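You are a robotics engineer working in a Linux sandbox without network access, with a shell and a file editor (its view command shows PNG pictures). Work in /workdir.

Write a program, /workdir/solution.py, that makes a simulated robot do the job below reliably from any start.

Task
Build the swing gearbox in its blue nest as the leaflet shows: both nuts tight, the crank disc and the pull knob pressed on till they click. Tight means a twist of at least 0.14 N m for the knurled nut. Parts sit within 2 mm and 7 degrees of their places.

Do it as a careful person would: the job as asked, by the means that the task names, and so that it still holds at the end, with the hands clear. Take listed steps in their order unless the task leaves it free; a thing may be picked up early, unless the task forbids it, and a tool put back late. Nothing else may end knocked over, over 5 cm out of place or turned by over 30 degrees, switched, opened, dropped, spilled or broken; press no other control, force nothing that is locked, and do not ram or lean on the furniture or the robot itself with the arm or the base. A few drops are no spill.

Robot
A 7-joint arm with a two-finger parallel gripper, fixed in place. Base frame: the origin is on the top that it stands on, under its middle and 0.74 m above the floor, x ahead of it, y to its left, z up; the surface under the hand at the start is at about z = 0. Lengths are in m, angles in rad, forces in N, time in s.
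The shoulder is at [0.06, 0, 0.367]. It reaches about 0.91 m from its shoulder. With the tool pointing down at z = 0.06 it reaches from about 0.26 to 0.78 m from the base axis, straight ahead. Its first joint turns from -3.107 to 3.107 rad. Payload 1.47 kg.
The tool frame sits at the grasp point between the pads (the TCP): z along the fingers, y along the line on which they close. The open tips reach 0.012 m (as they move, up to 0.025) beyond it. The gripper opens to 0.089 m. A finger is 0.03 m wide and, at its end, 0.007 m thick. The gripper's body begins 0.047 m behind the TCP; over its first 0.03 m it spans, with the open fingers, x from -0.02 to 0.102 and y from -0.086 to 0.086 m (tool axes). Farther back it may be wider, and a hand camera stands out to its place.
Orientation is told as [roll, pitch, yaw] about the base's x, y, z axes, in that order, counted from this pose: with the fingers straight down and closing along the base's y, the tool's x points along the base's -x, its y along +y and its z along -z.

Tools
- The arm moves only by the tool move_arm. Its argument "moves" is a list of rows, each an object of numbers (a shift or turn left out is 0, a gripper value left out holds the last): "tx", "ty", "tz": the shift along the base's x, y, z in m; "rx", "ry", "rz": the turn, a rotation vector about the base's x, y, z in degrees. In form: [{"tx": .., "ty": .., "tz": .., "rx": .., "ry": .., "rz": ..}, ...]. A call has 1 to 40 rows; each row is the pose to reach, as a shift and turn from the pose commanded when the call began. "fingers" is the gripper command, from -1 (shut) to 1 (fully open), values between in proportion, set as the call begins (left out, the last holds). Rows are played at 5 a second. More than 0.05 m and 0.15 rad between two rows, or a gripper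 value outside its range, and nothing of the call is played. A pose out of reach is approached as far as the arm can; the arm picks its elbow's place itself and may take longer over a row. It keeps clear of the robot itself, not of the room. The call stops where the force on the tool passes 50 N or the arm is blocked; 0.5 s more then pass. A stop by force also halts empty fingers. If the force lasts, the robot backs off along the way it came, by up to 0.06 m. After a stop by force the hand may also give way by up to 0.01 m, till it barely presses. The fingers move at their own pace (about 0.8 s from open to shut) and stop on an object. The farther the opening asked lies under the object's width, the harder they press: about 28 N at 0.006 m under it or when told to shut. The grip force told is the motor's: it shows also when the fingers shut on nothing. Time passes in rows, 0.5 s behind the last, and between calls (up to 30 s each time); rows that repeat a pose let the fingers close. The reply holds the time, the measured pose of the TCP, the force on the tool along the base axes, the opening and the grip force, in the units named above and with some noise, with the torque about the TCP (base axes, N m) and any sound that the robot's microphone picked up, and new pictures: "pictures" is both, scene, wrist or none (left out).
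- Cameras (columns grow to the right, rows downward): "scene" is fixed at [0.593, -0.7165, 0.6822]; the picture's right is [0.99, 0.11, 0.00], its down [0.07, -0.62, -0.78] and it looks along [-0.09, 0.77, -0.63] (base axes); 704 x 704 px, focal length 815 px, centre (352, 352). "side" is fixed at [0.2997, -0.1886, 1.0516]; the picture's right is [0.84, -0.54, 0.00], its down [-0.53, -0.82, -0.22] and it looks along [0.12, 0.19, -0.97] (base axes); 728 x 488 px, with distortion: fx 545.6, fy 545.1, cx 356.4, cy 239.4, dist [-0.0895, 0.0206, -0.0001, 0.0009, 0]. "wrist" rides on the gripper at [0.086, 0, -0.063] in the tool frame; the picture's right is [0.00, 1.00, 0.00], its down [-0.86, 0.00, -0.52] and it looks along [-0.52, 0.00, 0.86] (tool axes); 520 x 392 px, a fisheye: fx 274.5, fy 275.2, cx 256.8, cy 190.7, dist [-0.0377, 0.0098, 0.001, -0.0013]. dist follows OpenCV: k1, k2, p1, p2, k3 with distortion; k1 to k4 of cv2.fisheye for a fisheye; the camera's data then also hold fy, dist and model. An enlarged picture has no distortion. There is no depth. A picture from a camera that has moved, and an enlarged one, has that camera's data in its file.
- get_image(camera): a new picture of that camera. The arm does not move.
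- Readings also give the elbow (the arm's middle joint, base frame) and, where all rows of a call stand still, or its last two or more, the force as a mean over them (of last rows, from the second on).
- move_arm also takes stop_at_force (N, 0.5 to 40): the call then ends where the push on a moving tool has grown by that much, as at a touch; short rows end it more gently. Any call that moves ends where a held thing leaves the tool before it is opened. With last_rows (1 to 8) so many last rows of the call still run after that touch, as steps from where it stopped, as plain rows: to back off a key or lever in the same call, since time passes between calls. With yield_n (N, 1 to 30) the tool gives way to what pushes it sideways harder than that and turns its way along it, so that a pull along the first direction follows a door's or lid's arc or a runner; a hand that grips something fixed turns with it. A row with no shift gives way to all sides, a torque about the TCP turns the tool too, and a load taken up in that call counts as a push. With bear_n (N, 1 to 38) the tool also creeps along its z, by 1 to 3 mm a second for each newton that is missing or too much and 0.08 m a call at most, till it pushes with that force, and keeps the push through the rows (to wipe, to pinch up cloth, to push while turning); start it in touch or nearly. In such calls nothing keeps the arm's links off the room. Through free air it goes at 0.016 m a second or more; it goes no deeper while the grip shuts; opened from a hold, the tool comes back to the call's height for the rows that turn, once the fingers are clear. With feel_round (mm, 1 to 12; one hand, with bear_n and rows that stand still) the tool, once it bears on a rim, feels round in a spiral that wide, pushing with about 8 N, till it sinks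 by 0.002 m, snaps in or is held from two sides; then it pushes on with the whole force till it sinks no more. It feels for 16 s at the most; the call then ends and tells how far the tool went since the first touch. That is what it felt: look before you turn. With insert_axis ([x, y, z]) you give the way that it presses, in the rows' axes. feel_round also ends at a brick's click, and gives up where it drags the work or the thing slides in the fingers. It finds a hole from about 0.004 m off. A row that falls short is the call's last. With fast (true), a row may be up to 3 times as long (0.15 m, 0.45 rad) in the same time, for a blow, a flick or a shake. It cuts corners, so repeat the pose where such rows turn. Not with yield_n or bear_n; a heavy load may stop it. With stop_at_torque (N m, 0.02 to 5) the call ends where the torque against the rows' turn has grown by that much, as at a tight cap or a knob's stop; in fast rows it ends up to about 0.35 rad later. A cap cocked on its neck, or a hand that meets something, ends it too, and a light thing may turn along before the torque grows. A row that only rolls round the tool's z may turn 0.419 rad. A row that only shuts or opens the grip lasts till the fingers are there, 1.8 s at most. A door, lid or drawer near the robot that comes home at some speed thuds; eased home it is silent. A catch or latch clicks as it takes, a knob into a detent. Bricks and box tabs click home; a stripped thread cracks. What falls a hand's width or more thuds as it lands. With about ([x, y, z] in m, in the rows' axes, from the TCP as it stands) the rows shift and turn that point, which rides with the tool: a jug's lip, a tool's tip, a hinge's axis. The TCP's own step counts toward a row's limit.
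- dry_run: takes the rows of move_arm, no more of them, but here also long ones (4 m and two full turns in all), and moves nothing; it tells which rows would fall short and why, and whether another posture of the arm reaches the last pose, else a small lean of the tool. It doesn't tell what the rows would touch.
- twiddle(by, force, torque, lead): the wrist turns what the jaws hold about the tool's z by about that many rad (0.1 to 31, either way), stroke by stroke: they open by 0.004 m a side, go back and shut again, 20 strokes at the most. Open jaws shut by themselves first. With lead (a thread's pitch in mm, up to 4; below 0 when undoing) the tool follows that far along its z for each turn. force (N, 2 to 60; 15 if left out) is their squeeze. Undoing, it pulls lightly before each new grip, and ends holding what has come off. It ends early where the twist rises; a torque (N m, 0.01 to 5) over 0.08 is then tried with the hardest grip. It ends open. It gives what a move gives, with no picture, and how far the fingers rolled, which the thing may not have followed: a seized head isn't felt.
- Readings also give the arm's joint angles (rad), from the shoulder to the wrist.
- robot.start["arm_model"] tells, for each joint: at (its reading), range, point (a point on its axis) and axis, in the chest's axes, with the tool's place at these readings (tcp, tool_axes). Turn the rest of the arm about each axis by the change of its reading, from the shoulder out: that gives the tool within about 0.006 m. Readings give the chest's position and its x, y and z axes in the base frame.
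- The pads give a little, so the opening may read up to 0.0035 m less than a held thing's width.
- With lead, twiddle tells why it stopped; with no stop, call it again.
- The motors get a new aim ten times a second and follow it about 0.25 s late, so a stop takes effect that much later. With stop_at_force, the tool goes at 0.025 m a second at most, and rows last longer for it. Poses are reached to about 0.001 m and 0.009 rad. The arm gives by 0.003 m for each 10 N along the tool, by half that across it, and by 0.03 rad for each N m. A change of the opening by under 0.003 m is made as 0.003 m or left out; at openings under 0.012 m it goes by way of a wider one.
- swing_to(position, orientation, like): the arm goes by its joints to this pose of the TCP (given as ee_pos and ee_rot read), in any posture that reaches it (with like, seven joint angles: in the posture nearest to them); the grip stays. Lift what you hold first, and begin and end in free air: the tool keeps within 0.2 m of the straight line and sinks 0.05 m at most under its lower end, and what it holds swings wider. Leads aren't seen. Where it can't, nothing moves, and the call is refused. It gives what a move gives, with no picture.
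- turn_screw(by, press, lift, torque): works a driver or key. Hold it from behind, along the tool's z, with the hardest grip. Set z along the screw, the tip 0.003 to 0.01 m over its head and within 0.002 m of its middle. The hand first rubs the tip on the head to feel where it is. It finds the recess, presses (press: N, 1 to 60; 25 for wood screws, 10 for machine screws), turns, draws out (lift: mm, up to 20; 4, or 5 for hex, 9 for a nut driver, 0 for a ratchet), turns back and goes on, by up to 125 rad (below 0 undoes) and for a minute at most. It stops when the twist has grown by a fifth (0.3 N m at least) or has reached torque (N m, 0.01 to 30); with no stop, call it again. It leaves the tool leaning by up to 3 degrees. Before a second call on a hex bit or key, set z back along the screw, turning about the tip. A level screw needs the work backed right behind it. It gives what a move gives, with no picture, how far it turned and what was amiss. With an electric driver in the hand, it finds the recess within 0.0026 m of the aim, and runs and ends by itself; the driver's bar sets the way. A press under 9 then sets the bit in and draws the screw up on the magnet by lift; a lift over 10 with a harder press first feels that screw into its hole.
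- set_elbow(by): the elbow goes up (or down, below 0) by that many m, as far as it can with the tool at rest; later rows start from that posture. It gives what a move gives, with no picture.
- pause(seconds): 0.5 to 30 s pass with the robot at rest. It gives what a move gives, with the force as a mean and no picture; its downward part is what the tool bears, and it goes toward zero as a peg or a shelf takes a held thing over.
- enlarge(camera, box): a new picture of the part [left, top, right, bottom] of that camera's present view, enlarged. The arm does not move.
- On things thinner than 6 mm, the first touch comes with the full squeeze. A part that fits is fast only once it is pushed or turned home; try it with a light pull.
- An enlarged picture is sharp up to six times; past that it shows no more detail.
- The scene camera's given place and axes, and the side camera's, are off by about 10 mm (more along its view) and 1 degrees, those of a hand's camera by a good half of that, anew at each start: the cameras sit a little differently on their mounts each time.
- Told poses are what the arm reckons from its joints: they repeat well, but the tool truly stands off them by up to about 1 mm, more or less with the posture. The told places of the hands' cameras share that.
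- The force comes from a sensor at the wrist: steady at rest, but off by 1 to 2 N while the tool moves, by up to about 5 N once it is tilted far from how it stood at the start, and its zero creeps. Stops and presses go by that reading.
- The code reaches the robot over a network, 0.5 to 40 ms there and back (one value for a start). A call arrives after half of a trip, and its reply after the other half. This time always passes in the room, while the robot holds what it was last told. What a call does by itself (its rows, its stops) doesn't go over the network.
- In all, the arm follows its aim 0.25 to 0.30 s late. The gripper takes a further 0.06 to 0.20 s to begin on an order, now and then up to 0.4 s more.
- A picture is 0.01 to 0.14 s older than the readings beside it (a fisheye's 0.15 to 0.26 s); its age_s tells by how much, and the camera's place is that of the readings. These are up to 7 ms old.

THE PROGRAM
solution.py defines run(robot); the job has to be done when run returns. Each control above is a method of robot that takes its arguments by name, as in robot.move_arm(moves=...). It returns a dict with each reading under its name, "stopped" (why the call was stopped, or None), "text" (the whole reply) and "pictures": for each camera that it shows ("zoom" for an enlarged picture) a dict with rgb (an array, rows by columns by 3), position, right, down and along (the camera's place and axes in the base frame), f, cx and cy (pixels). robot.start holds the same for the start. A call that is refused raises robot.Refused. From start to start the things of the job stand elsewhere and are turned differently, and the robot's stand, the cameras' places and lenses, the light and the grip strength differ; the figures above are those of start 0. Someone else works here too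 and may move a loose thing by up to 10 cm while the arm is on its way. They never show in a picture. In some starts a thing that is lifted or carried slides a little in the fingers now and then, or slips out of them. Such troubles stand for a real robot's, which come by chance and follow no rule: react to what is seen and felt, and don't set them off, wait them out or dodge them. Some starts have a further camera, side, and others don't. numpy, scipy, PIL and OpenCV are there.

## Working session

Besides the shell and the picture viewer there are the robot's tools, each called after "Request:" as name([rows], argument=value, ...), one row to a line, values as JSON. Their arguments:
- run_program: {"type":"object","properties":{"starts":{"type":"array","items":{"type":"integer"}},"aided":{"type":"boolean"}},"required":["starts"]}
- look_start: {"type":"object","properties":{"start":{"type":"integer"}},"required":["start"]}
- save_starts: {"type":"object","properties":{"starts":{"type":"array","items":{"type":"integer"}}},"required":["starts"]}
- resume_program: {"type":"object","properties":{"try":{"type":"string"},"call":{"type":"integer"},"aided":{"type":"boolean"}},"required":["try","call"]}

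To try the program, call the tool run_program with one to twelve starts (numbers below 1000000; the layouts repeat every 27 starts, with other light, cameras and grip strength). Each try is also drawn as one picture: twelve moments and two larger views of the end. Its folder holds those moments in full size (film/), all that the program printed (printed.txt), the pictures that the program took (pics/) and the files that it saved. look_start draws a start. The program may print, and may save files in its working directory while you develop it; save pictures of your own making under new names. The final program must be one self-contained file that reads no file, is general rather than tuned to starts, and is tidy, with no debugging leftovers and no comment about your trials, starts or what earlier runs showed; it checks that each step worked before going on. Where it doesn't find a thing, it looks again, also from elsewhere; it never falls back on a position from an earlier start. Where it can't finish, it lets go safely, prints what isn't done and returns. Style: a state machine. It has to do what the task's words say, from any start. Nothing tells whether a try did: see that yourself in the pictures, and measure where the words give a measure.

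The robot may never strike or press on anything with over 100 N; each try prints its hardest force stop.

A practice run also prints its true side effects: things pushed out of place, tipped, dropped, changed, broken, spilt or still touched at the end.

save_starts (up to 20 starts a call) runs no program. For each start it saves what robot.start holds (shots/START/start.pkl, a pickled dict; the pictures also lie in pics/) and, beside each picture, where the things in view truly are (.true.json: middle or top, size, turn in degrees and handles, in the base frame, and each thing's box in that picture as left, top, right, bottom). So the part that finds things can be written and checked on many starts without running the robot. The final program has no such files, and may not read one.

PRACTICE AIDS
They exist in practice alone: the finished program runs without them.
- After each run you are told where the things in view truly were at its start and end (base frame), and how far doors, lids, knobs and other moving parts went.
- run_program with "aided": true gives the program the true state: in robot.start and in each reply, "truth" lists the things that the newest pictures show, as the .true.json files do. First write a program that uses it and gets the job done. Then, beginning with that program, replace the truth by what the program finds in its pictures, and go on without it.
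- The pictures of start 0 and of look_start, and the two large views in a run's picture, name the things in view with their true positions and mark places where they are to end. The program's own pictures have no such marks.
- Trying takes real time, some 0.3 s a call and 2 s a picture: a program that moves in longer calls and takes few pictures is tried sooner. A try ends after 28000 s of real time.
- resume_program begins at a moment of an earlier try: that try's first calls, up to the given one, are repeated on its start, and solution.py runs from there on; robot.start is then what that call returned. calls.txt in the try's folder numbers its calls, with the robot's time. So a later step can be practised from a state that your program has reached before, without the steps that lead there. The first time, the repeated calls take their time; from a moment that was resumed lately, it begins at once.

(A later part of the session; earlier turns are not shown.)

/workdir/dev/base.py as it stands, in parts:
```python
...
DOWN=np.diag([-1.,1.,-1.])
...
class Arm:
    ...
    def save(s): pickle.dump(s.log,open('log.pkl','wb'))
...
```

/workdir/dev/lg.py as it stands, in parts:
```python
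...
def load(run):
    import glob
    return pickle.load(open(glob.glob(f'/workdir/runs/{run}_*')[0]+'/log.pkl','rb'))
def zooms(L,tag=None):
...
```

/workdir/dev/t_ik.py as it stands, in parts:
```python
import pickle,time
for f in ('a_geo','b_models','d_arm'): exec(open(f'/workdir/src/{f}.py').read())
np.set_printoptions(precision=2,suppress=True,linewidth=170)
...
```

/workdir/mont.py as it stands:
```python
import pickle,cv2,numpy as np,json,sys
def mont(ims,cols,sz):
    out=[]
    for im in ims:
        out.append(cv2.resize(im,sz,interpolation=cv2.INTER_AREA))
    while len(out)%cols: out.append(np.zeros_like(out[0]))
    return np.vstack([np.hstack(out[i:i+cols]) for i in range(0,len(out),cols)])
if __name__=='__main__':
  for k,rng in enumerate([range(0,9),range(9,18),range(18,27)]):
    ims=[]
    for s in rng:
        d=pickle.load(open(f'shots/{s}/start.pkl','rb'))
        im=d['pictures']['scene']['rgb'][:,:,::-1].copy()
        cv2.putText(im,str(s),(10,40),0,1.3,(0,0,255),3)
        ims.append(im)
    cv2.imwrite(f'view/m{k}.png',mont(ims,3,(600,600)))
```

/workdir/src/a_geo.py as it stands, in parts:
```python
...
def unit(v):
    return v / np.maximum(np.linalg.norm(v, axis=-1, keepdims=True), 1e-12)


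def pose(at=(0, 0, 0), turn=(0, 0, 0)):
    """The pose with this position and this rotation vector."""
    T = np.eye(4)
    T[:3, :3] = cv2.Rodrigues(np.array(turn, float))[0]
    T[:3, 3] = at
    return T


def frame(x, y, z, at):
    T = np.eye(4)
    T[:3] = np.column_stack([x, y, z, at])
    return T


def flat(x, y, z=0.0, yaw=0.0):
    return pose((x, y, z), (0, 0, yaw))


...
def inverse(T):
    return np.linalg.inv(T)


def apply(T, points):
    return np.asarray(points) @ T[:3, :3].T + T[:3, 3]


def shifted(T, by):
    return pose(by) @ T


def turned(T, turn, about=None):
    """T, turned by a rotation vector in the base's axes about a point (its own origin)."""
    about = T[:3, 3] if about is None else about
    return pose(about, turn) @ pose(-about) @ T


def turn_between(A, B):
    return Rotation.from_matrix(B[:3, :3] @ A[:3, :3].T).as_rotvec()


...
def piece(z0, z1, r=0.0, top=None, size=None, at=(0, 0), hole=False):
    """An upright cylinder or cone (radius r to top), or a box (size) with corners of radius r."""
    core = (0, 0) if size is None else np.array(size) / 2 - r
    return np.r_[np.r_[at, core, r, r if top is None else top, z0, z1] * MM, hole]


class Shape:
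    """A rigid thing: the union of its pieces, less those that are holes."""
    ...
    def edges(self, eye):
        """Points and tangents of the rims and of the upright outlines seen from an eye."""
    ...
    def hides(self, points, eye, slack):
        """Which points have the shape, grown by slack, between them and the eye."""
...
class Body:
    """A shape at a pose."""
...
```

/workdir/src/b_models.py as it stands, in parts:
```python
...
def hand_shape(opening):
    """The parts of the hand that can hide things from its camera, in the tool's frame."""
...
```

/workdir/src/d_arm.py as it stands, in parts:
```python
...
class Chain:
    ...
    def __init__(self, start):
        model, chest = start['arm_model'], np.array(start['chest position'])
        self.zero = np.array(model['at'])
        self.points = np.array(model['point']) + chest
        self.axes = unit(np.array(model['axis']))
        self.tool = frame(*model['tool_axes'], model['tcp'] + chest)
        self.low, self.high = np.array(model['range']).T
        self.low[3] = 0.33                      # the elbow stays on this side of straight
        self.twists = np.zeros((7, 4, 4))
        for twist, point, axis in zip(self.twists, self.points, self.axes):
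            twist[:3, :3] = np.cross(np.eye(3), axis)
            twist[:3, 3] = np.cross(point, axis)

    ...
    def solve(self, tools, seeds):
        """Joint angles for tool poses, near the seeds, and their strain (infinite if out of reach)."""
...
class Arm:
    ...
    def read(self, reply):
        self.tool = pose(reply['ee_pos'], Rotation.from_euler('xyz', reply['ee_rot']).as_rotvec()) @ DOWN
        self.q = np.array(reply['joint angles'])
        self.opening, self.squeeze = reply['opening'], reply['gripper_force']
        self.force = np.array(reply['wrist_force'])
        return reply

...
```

```bash
cd /workdir; cat > src/c_vis.py <<'EOF'


# ---------------------------------------------------------------- pictures

class View:
    """One picture, its camera, and its colours as they compare with the bench's mat."""

    def __init__(self, picture, mat=None):
        self.rgb = picture['rgb']
        self.size = np.array(self.rgb.shape[1::-1])
        self.told = self.eye = frame(picture['right'], picture['down'], picture['along'], picture['position'])
        self.focal = np.array([picture['f'], picture.get('fy', picture['f'])])
        self.centre = np.array([picture['cx'], picture['cy']])
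        self.fisheye, self.dist = picture.get('model') == 'fisheye', picture.get('dist', (0, 0))
        self.hand = []
        self.smooth = cv2.GaussianBlur(self.rgb.astype(np.float32), (0, 0), 0.9)
        red, green, blue = np.moveaxis(np.log(self.smooth + 6), -1, 0)
        tint = np.dstack([red - green, blue - green, green])
        greenish = (red - green < -0.3) & (blue < green) & (green > 3.4)
        self.mat = np.median(tint[greenish], 0) if greenish.mean() > 0.02 or mat is None else mat
        self.tint = tint - self.mat

    def bend(self, r):
        """The distance from the picture's centre, over the focal length, for a ray of slope r."""
        r = np.arctan(r) if self.fisheye else r
        return r * (1 + self.dist[0] * r ** 2 + self.dist[1] * r ** 4)

    def pixels(self, points):
        """The pixels of points given in the camera's frame."""
        slope = points[..., :2] / np.maximum(points[..., 2:], 1e-4)
        r = np.linalg.norm(slope, axis=-1, keepdims=True) + 1e-12
        return self.centre + self.focal * slope * self.bend(r) / r

    def project(self, points):
        return self.pixels(apply(inverse(self.eye), points))

    def ground(self, pixels, height=0.0):
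        """Where the rays of these pixels meet a level plane."""
        bent = (np.asarray(pixels, float) - self.centre) / self.focal
        radius = np.linalg.norm(bent, axis=-1, keepdims=True) + 1e-12
        slopes = np.tan(np.linspace(0, 1.4 if self.fisheye else 1.1, 400))
        slope = bent / radius * np.interp(radius, self.bend(slopes), slopes)
        rays = np.concatenate([slope, np.ones_like(radius)], -1) @ self.eye[:3, :3].T
        return self.eye[:3, 3] + rays * (height - self.eye[2, 3]) / np.minimum(rays[..., 2:], -1e-3)

    def inside(self, pixels, border=2):
        return np.all((pixels > border) & (pixels < self.size - 1 - border), -1)

    def scale(self, point):
        """Pixels to the metre at a point."""
        return self.focal[0] / max(apply(inverse(self.eye), point)[2], 0.01)

    def hidden(self, points, bodies):
        hidden = np.zeros(len(points), bool)
        for body in bodies + self.hand:
            T = inverse(body.pose)
            slack = 0.8 * MM if any(body is hand for hand in self.hand) else -0.2 * MM
            hidden |= body.shape.hides(apply(T, points), apply(T, self.eye[:3, 3]), slack)
        return hidden

    def mask(self, colour):
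        """The pixels of a named colour."""
        red, blue, light = np.moveaxis(self.tint, -1, 0)
        neutral = (red > 0.27) & (red < 0.85) & (blue > -0.12) & (blue < 0.42)
        if colour == 'mat':
            return (red < 0.27) & (np.abs(blue - 0.3 * red) < 0.17)
        if colour == 'blue':
            return (blue > 0.45) & (red < 0.45)
        if colour == 'red':
            return (red > 0.95) & (blue > -0.3)
        if colour == 'yellow':
            return blue < -0.35
        if colour == 'black':
            return neutral & (light < -0.6)
        if colour == 'cream':
            return neutral & (light > -0.1) & (blue < 0.07)
        return neutral

    def outline(self, body):
        """The pixels that a body covers."""
        mask = np.zeros(self.rgb.shape[:2], np.uint8)
        T = inverse(self.eye) @ body.pose
        for hull in body.shape.hulls:
            points = apply(T, hull)
            points = points[points[:, 2] > 0.003]
            if len(points):
                pixels = np.clip(self.pixels(points), -3000, 3000)
                cv2.fillConvexPoly(mask, cv2.convexHull(np.int32(pixels * 8)), 1, shift=3)
        return mask > 0

    def contrasts(self, pixels, normals, width, run):
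        """Colour steps along each normal, averaged over a run of edge: their strengths and offsets."""
        offsets = np.arange(-width - 2, width + 3)
        across = pixels[:, None] + offsets[:, None] * normals[:, None]
        tangents = normals[:, None, ::-1] * [1, -1]
        profile = np.mean([cv2.remap(self.smooth, np.float32(across + s * run * tangents), None, cv2.INTER_LINEAR,
                                     borderMode=cv2.BORDER_REPLICATE) for s in np.linspace(-1, 1, 7)], 0)
        change = profile[:, 2:] - profile[:, :-2]
        step = np.sqrt((change ** 2).mean(2) + 4 * change.var(2))
        before, here, after = step[:, :-2], step[:, 1:-1], step[:, 2:]
        contrast = here / (profile[:, 2:-2].mean(2) + 40)
        strength = ((here >= before) & (here > after)) * contrast ** 2 / (contrast ** 2 + 0.05 ** 2)
        shift = np.clip((after - before) / (2 * (2 * here - before - after) + 1e-6), -0.5, 0.5)
        return strength, offsets[2:-2] + shift


class Edges:
    """The visible edges of a body in a view, and how they move with the unknowns of a fit."""

    def __init__(self, view, body, blockers, places):
        eye = inverse(places[0])[:3, 3]
        points, tangents = body.shape.edges(eye)
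        pixels = view.pixels(apply(places[0], points))
        keep = view.inside(pixels) & (apply(places[0], points)[:, 2] > 0.01)
        keep[keep] = ~view.hidden(apply(body.pose, points[keep]),
                                  [body] + [b for b in blockers if b.shape is not body.shape])
        points, tangents, self.pixels = points[keep], tangents[keep], pixels[keep]
        self.normals = unit(view.pixels(apply(places[0], points + 1e-4 * tangents)) - self.pixels)[:, ::-1] * [1, -1]
        self.motion = np.stack([((view.pixels(apply(T, points)) - self.pixels) * self.normals).sum(1)
                                for T in places[1:]], 1)
        self.view, self.scale = view, view.scale(body.middle)
        self.noise = np.full(len(points), np.hypot(0.6, 0.12 * MM * self.scale))

    def measure(self, width):
        return self.view.contrasts(self.pixels, self.normals, width, max(1.5, 0.9 * MM * self.scale))


def fit(scene, spread, blockers=(), search=1.0):
    """Finds the unknowns x for which the edges of scene(x) lie on edges in the pictures.

    scene(x) lists (view, camera pose, body); spread is how far from 0 each unknown may well be.
    Gives x and the share of the edges that were found.
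    """
    spread = np.asarray(spread, float)
    random, u, support = np.random.default_rng(0), np.zeros(len(spread)), 0.0
    for reach in (search, 0.2 * search, 0.0):
        trials = [scene((u + d) * spread) for d in np.vstack([0 * u, 0.02 * np.eye(len(u))])]
        groups = [Edges(sights[0][0], sights[0][2], list(blockers), [inverse(eye) @ b.pose for _, eye, b in sights])
                  for sights in zip(*trials)]
        groups = [g for g in groups if len(g.pixels) > 5]
        if not groups:
            return u * spread, 0.0
        J = np.vstack([g.motion for g in groups]) / 0.02
        noise = np.concatenate([g.noise for g in groups])
        weight = np.concatenate([np.full(len(g.noise), min(1, 60 / len(g.noise))) for g in groups])
        sway = reach * np.linalg.norm(J, axis=1)
        width = int(np.clip(2.5 * np.percentile(sway, 90) + 3 * noise.max(), 4, 90))
        strength, offset = map(np.vstack, zip(*[g.measure(width) for g in groups]))
        blur = np.maximum(noise, 0.12 * sway)
        starts = [0 * u]
        if reach:
            sigma = float(np.median(blur))
            table = np.minimum(cv2.GaussianBlur(np.float32(strength), (2 * int(3 * sigma) + 1, 1), sigma) * 2.5 * sigma, 1)
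            tries = reach * random.normal(size=(2000, len(u))) * random.uniform(0.3, 1.3, (2000, 1))
            some = slice(None, None, 1 + len(J) // 500)
            column = np.clip(np.rint(tries @ J[some].T).astype(int) + width, 0, 2 * width)
            merit = table[some][np.arange(column.shape[1]), column] @ weight[some]
            starts += list(tries[np.argsort(-merit)[:4]])
        results = []
        for d in starts:
            for sigma in np.linspace(1.5 * blur, noise, 8):
                error = offset - (J @ d)[:, None]
                likely = strength ** 2 * np.exp(-0.5 * (error / sigma[:, None]) ** 2)
                total = likely.sum(1) + 1e-9
                w = weight * total / (total + 0.15) / sigma ** 2
                pull = J.T @ (w * (likely * error).sum(1) / total) - (u + d)
                d = d + np.linalg.solve(J.T @ (w[:, None] * J) + np.eye(len(u)), pull)
            found = (strength * np.exp(-0.5 * ((offset - (J @ d)[:, None]) / (1.5 * noise[:, None])) ** 2)).max(1)
            results.append((found @ weight - 0.25 * (u + d) @ (u + d), found @ weight / weight.sum(), d))
        _, support, d = max(results, key=lambda result: result[0])
        u = u + d
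    return u * spread, support


def fit_body(body, views, shift, turn=(0, 0, 0), blockers=(), axes=np.eye(3), search=1.0):
    """Fits a body's pose, free to shift along and to turn about the given axes by about so much."""
    def moved(x):
        return Body(body.shape, shifted(turned(body.pose, axes @ x[3:], body.middle), axes @ x[:3]))

    def scene(x):
        trial = moved(x)
        return [(view, view.eye, trial) for view in views]

    x, support = fit(scene, np.r_[shift, turn], blockers, search)
    return moved(x), support
EOF
cat > dev/off.py <<'EOF'
import pickle,time,glob,sys,json
sys.path.insert(0,'/workdir')
for f in sorted(glob.glob('/workdir/src/[a-z]_*.py')): exec(compile(open(f).read(),f,'exec'))
from mont import mont
np.set_printoptions(precision=2,suppress=True,linewidth=170)
def load(run): return pickle.load(open(glob.glob(f'/workdir/runs/{run}*')[0]+'/log.pkl','rb'))
def draw(view,bodies,blockers=(),k=2,txt=None,im=None,col=(255,0,255)):
    if im is None: im=cv2.resize(view.rgb[:,:,::-1],None,fx=k,fy=k,interpolation=cv2.INTER_CUBIC)
    for b in bodies:
        T=inverse(view.eye)@b.pose
        e=Edges(view,b,list(bodies)+list(blockers),[T,T])
        for p in e.pixels: cv2.circle(im,tuple(np.int32((p+0.5)*k*16-8)),int(k*10),col,-1,cv2.LINE_AA,4)
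    if txt: cv2.putText(im,txt,(5,14*k),0,0.45*k,(0,0,255),2)
    return im
def tool_of(r): return pose(r[0])@frame(*r[1].T,(0,0,0))
EOF
cat > dev/t_cal.py <<'EOF'
from dev.off import *
L=load('005'); V=[]
for i,(n,t,r) in enumerate(L):
    if n=='zoom':
        v=View(r['pictures']['zoom']); v.hand=[Body(hand_shape(0.089),tool_of(r['pose']))] if 'pose' in r else []; V.append(v)
print(len(V))
P0=flat(0.336,0.302,0,0)
def scene(x,V=V):
    trim=pose(x[:3],x[3:6]); N=P0@flat(x[6],x[7],0,x[8])
    return [(v,v.told@trim,Body(NEST,N)) for v in V]
t=time.time()
x,s=fit(scene,[5e-3]*3+[0.5*DEG]*3+[3e-3,3e-3,2*DEG],[Body(PLATE,P0)])
print(time.time()-t,x[:3]*1e3,x[3:6]/DEG,x[6:8]*1e3,x[8]/DEG,s)
ims=[]
for v,eye,b in scene(x):
    v.eye=eye
    b2,s=fit_body(b,[v],[1e-3]*3,[0.2*DEG]*3,[Body(PLATE,P0)])
    p2,s2=fit_body(Body(PLATE,b2.pose),[v],[1e-3,1e-3,1e-4],[0,0,DEG],[b2])
    print((b2.pose[:3,3]-b.pose[:3,3])*1e3,turn_between(b.pose,b2.pose)/DEG,s,(p2.pose[:3,3]-b2.pose[:3,3])*1e3,turn_between(b2.pose,p2.pose)/DEG,s2)
    ims.append(draw(v,[b2,p2]))
cv2.imwrite('view/a.png',mont(ims[:4],2,(1000,1000)))
EOF
python -m dev.t_cal
```

```text
6
0.3392221927642822 [-4.43 -1.91  4.02] [0.02 0.08 0.06] [-0.44 -0.12] -0.6756673894535626 0.6926884713970626
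[ 0.13  0.04 -0.09] [0.17 0.05 0.04] 0.7824407402599911 [-0.16  0.16 -0.12] [ 0. -0. -0.] 0.486661576568175
[ 0.1  -0.3   0.62] [-0.04 -0.21 -0.04] 0.6749157977859644 [ 0.59 -0.3  -0.01] [-0.   -0.   -0.19] 0.5097068801024812
[-0.    0.19  0.39] [ 0.03 -0.16  0.03] 0.7657014428131047 [ 0.6   0.41 -0.01] [ 0.   -0.    0.34] 0.5481641711377366
[-0.01 -0.12 -0.23] [-0.    0.02 -0.  ] 0.7158760561247656 [-0.15  0.01 -0.13] [-0.   -0.    0.09] 0.5008761502846105
[0.09 0.17 0.06] [-0.02  0.1   0.01] 0.8166278544466583 [-0.41  0.21 -0.07] [ 0.    0.   -0.17] 0.5761065470111265
[-0.   -0.17  0.25] [0.17 0.27 0.02] 0.7301916974158853 [-0.53  0.15 -0.05] [-0.    0.    0.19] 0.5622563546682483
```

View /workdir/view/a.png

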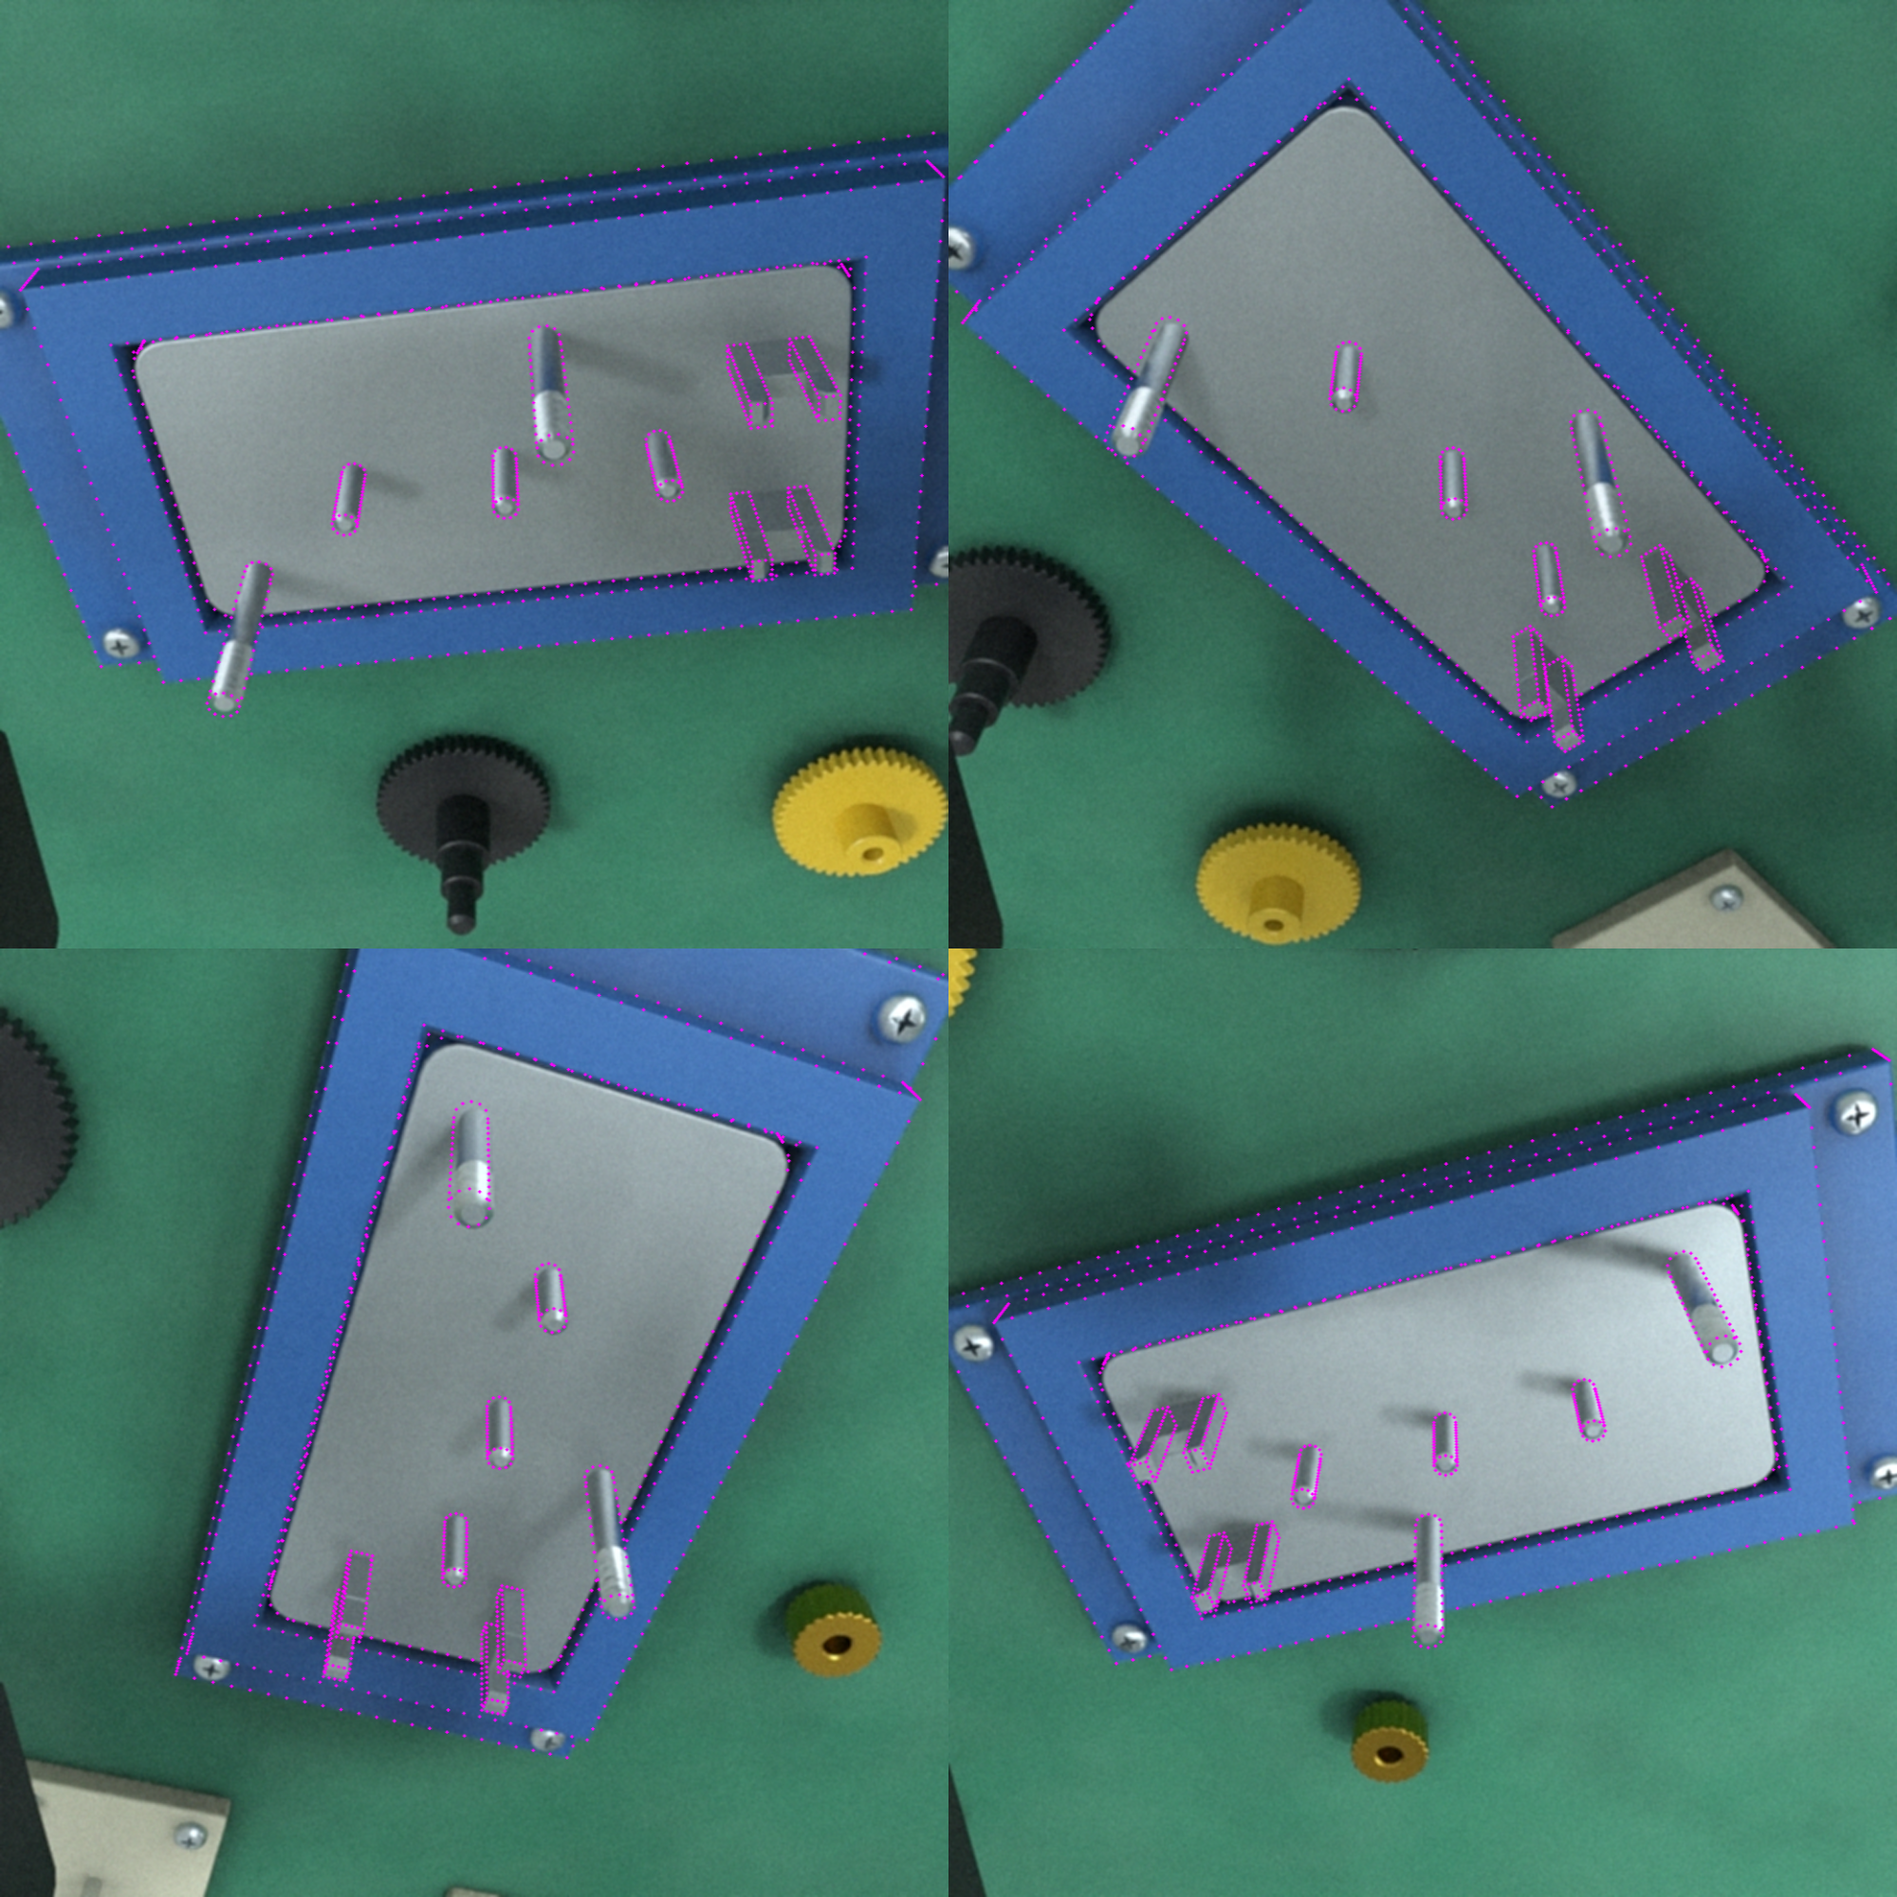

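```bash
cd /workdir; cat > dev/dims.py <<'EOF'
from dev.off import *
import dev.off as off
def fit_dims(scene,spread,rounds=5,blockers=lambda i:[]):
    """scene(x)->list of (view,eye,body,blockers); shapes may depend on x"""
    spread=np.array(spread,float); u=np.zeros(len(spread))+1e-3*np.random.default_rng(1).normal(size=len(spread)); h=2e-4
    for rd in range(rounds):
        trials=[scene((u+d)*spread) for d in np.vstack([0*u,h*np.eye(len(u))])]
        Js=[];S=[];O=[];N=[]
        for sights in zip(*trials):
            view,eye,body,bl=sights[0]; view.eye=eye
            T=inverse(eye)@body.pose; e0=inverse(T)[:3,3]
            P,Tn=body.shape.edges(e0); px=view.pixels(apply(T,P))
            keep=view.inside(px)&(apply(T,P)[:,2]>0.01)
            keep[keep]=~view.hidden(apply(body.pose,P[keep]),[body]+bl)
            if keep.sum()<5: continue
            nrm=unit(view.pixels(apply(T,P+1e-4*Tn))-px)[:,::-1]*[1,-1]
            J=[]
            for v,ey,b,_ in sights[1:]:
                T2=inverse(ey)@b.pose
                if b.shape is body.shape and np.array_equal(T2,T): J.append(np.zeros(keep.sum())); continue
                P2=P if b.shape is body.shape else b.shape.edges(e0)[0]
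                if len(P2)!=len(P): J.append(np.zeros(keep.sum())); continue
                J.append(((view.pixels(apply(T2,P2))-px)*nrm).sum(1)[keep]/h)
            sc=view.scale(body.middle)
            s,o=view.contrasts(px[keep],nrm[keep],16,max(1.5,0.9e-3*sc))
            Js.append(np.stack(J,1));S.append(s);O.append(o);N.append(np.full(len(s),np.hypot(0.6,0.12e-3*sc)))
        J=np.vstack(Js);S=np.vstack(S);O=np.vstack(O);N=np.concatenate(N); d=0*u
        for f in np.linspace([3,2,1.5,1,1,1,1,1][rd],1,10):
            sg=N*f; err=O-(J@d)[:,None]; L=S**2*np.exp(-0.5*(err/sg[:,None])**2); tot=L.sum(1)+1e-9
            w=0.3*tot/(tot+0.15)/sg**2; H=J.T@(w[:,None]*J)+np.eye(len(u))
            d=d+np.linalg.solve(H,J.T@(w*(L*err).sum(1)/tot)-(u+d))
        u=u+d
        print('support',(S*np.exp(-0.5*((O-(J@d)[:,None])/(1.5*N[:,None]))**2)).max(1).mean())
    return u*spread,np.sqrt(np.diag(np.linalg.inv(H)))*spread
def views_of(run,sel=lambda t:True,trim=np.eye(4)):
    L=load(run); V=[]; o=0.089; tool=None
    for i,(n,t,r) in enumerate(L):
        if 'opening' in r: o=r['opening']; tool=pose(r['ee_pos'],Rotation.from_euler('xyz',r['ee_rot']).as_rotvec())@DOWN
        if n=='zoom' and sel(t):
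            v=View(r['pictures']['zoom'],np.array([-.55,-.2,4.9])); v.hand=[Body(hand_shape(o),tool)]; v.tool=tool; v.tag=t; v.i=i; v.eye=v.told@trim; V.append(v)
    return V
EOF
cat > dev/t_dims.py <<'EOF'
from dev.dims import *
from functools import lru_cache
print([(v.i,v.tag) for v in views_of('007')])
V=views_of('005')+[v for v in views_of('007') if v.i in (78,79,80,81,86,87,88,89,94,95,96,97)]
D=dict(fx=170,fy=85,fz=8,wx=140,wy=82,wz=16,hx=118,hy=60,px=116,py=58,pr=6,pz=14,pinr=2,pinz=28,pint=1.2,p1=-26,p3=26,s1x=-9,s1y=-21.3,s2x=47,s2y=19,sr=2.2,sr2=2.5,sz1=34,sz=46,st=1.6,cx=-44.5,cw=3.1,cd=4.95,cy=14.5,ct=4,cz=33,cf=26)
K=list(D)
@lru_cache(200)
def shapes(t):
    d=type('d',(),dict(zip(K,t)))
    pins=[(d.p1,0),(0,0),(d.p3,0)]; st=[(d.s1x,d.s1y),(d.s2x,d.s2y)]
    N=Shape(piece(0,d.fz,size=(d.fx,d.fy)),piece(d.fz,d.wz,size=(d.wx,d.wy)),piece(8,d.wz,size=(d.hx,d.hy),hole=True))
    P=Shape(piece(8,d.pz,d.pr,size=(d.px,d.py)),*[piece(d.pz,d.pinz,d.pinr,at=a) for a in pins],*[piece(d.pinz,d.pinz+1,d.pinr,top=d.pint,at=a) for a in pins],
      *[piece(d.pz,d.sz1,d.sr,at=a) for a in st],*[piece(d.sz1,d.sz,d.sr2,at=a) for a in st],*[piece(d.sz,d.sz+1,d.sr2,top=d.st,at=a) for a in st],
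      *[piece(d.pz,d.cf,size=(2*d.cd+d.cw,d.ct),at=(d.cx,y)) for y in(-d.cy,d.cy)],
      *[piece(d.cf,d.cz,size=(d.cw,d.ct),at=(d.cx+x,y)) for x in(-d.cd,d.cd) for y in(-d.cy,d.cy)])
    return N,P
tr0=pose([-4.43e-3,-1.91e-3,4.02e-3],np.array([0.02,0.08,0.06])*DEG); P0=flat(0.3356,0.3019,0,-0.67*DEG)
stn=sorted(set(tuple(np.round(v.told[:3,3],4)) for v in V)); print(len(stn))
def scene(x):
    N,P=shapes(tuple(np.array(list(D.values()))+x[:len(K)])); y=x[len(K):]
    trim=tr0@pose(y[:3],y[3:6]); NP=P0@flat(y[6],y[7],0,y[8]); PP=NP@flat(y[9],y[10],0,y[11]); out=[]
    for v in V:
        k=stn.index(tuple(np.round(v.told[:3,3],4))); e=v.told@trim@pose(y[12+6*k:15+6*k],y[15+6*k:18+6*k])
        n,p=Body(N,NP),Body(P,PP); out+=[(v,e,n,[p]),(v,e,p,[n])]
    return out
x,sd=fit_dims(scene,[0.6]*len(K)+[2e-3]*3+[0.3*DEG]*3+[1e-3,1e-3,0.5*DEG,5e-4,5e-4,0.3*DEG]+([3e-4]*3+[0.05*DEG]*3)*len(stn),6)
print({k:(round(D[k]+a,2),round(s,2)) for k,a,s in zip(K,x,sd)}); y=x[len(K):]
print(y[:12]*1e3); print(y[12:].reshape(-1,6)*1e3)
np.save('dev/trim3.npy',tr0@pose(y[:3],y[3:6]))
S=scene(x); ims=[]
for k in (7,8,11,16):
    v,e,n,(p,)=S[2*k]; v.eye=e; ims.append(draw(v,[n,p]))
cv2.imwrite('view/a.png',mont(ims[:4],2,(1000,1000)))
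EOF
time python -m dev.t_dims | sed 's/np.float64//g'
```

```text
[(5, 'crank'), (9, 'crank'), (14, 'idler'), (18, 'idler'), (23, 'wormgear'), (27, 'wormgear'), (32, 'worm'), (36, 'worm'), (41, 'nut'), (45, 'nut'), (50, 'knob'), (54, 'knob'), (59, 'disc'), (63, 'disc'), (68, 'cover'), (72, 'cover'), (78, 'plate'), (79, 'platepart'), (80, 'platepart'), (81, 'platepart'), (86, 'plate'), (87, 'platepart'), (88, 'platepart'), (89, 'platepart'), (94, 'plate'), (95, 'platepart'), (96, 'platepart'), (97, 'platepart'), (102, 'plate'), (103, 'platepart'), (104, 'platepart'), (105, 'platepart'), (110, 'plate'), (111, 'platepart'), (112, 'platepart'), (113, 'platepart'), (116, 'fingers'), (117, 'fingers'), (119, 'fingers'), (120, 'fingers'), (122, 'fingers'), (123, 'fingers')]
9
support 0.6862275224535395
support 0.6970608043546584
support 0.6973074450690011
support 0.6970943592755099
support 0.6973880700186904
support 0.6977389814269868
{'fx': ((171.1), (0.27)), 'fy': ((85.62), (0.14)), 'fz': ((7.12), (0.07)), 'wx': ((140.19), (0.22)), 'wy': ((82.49), (0.13)), 'wz': ((15.45), (0.06)), 'hx': ((118.11), (0.18)), 'hy': ((60.26), (0.1)), 'px': ((115.2), (0.18)), 'py': ((57.3), (0.09)), 'pr': ((5.84), (0.1)), 'pz': ((13.5), (0.07)), 'pinr': ((1.99), (0.01)), 'pinz': ((27.65), (0.07)), 'pint': ((0.95), (0.02)), 'p1': ((-25.95), (0.05)), 'p3': ((25.86), (0.05)), 's1x': ((-9.03), (0.03)), 's1y': ((-21.41), (0.04)), 's2x': ((46.78), (0.08)), 's2y': ((18.9), (0.04)), 'sr': ((2.38), (0.01)), 'sr2': ((2.47), (0.01)), 'sz1': ((34.52), (0.08)), 'sz': ((45.39), (0.09)), 'st': ((1.43), (0.02)), 'cx': ((-44.68), (0.07)), 'cw': ((2.98), (0.03)), 'cd': ((4.92), (0.02)), 'cy': ((14.77), (0.02)), 'ct': ((3.99), (0.02)), 'cz': ((31.84), (0.08)), 'cf': ((24.83), (0.07))}
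[-0.56 -0.3  -0.16  0.46  2.72 -7.28 -0.02 -0.1   8.52 -0.01  0.05 -0.02]
[[ 0.06 -0.03 -0.02 -0.51 -0.4  -0.85]
 [ 0.02  0.09  0.03 -0.58 -0.58  0.15]
 [ 0.04  0.07 -0.01  0.19  0.02  0.11]
 [-0.04 -0.21 -0.14  0.35 -0.07  0.58]
 [ 0.04  0.07  0.11  0.87 -0.61 -0.91]
 [-0.14  0.12 -0.18 -0.43  0.87 -0.28]
 [-0.13  0.02  0.22  0.26  0.35 -0.14]
 [ 0.12  0.04  0.06  0.19  0.15  0.33]
 [ 0.02 -0.18 -0.08 -0.31  0.32  0.81]]
real	0m18.368s
user	0m19.200s
sys	0m0.520s
```

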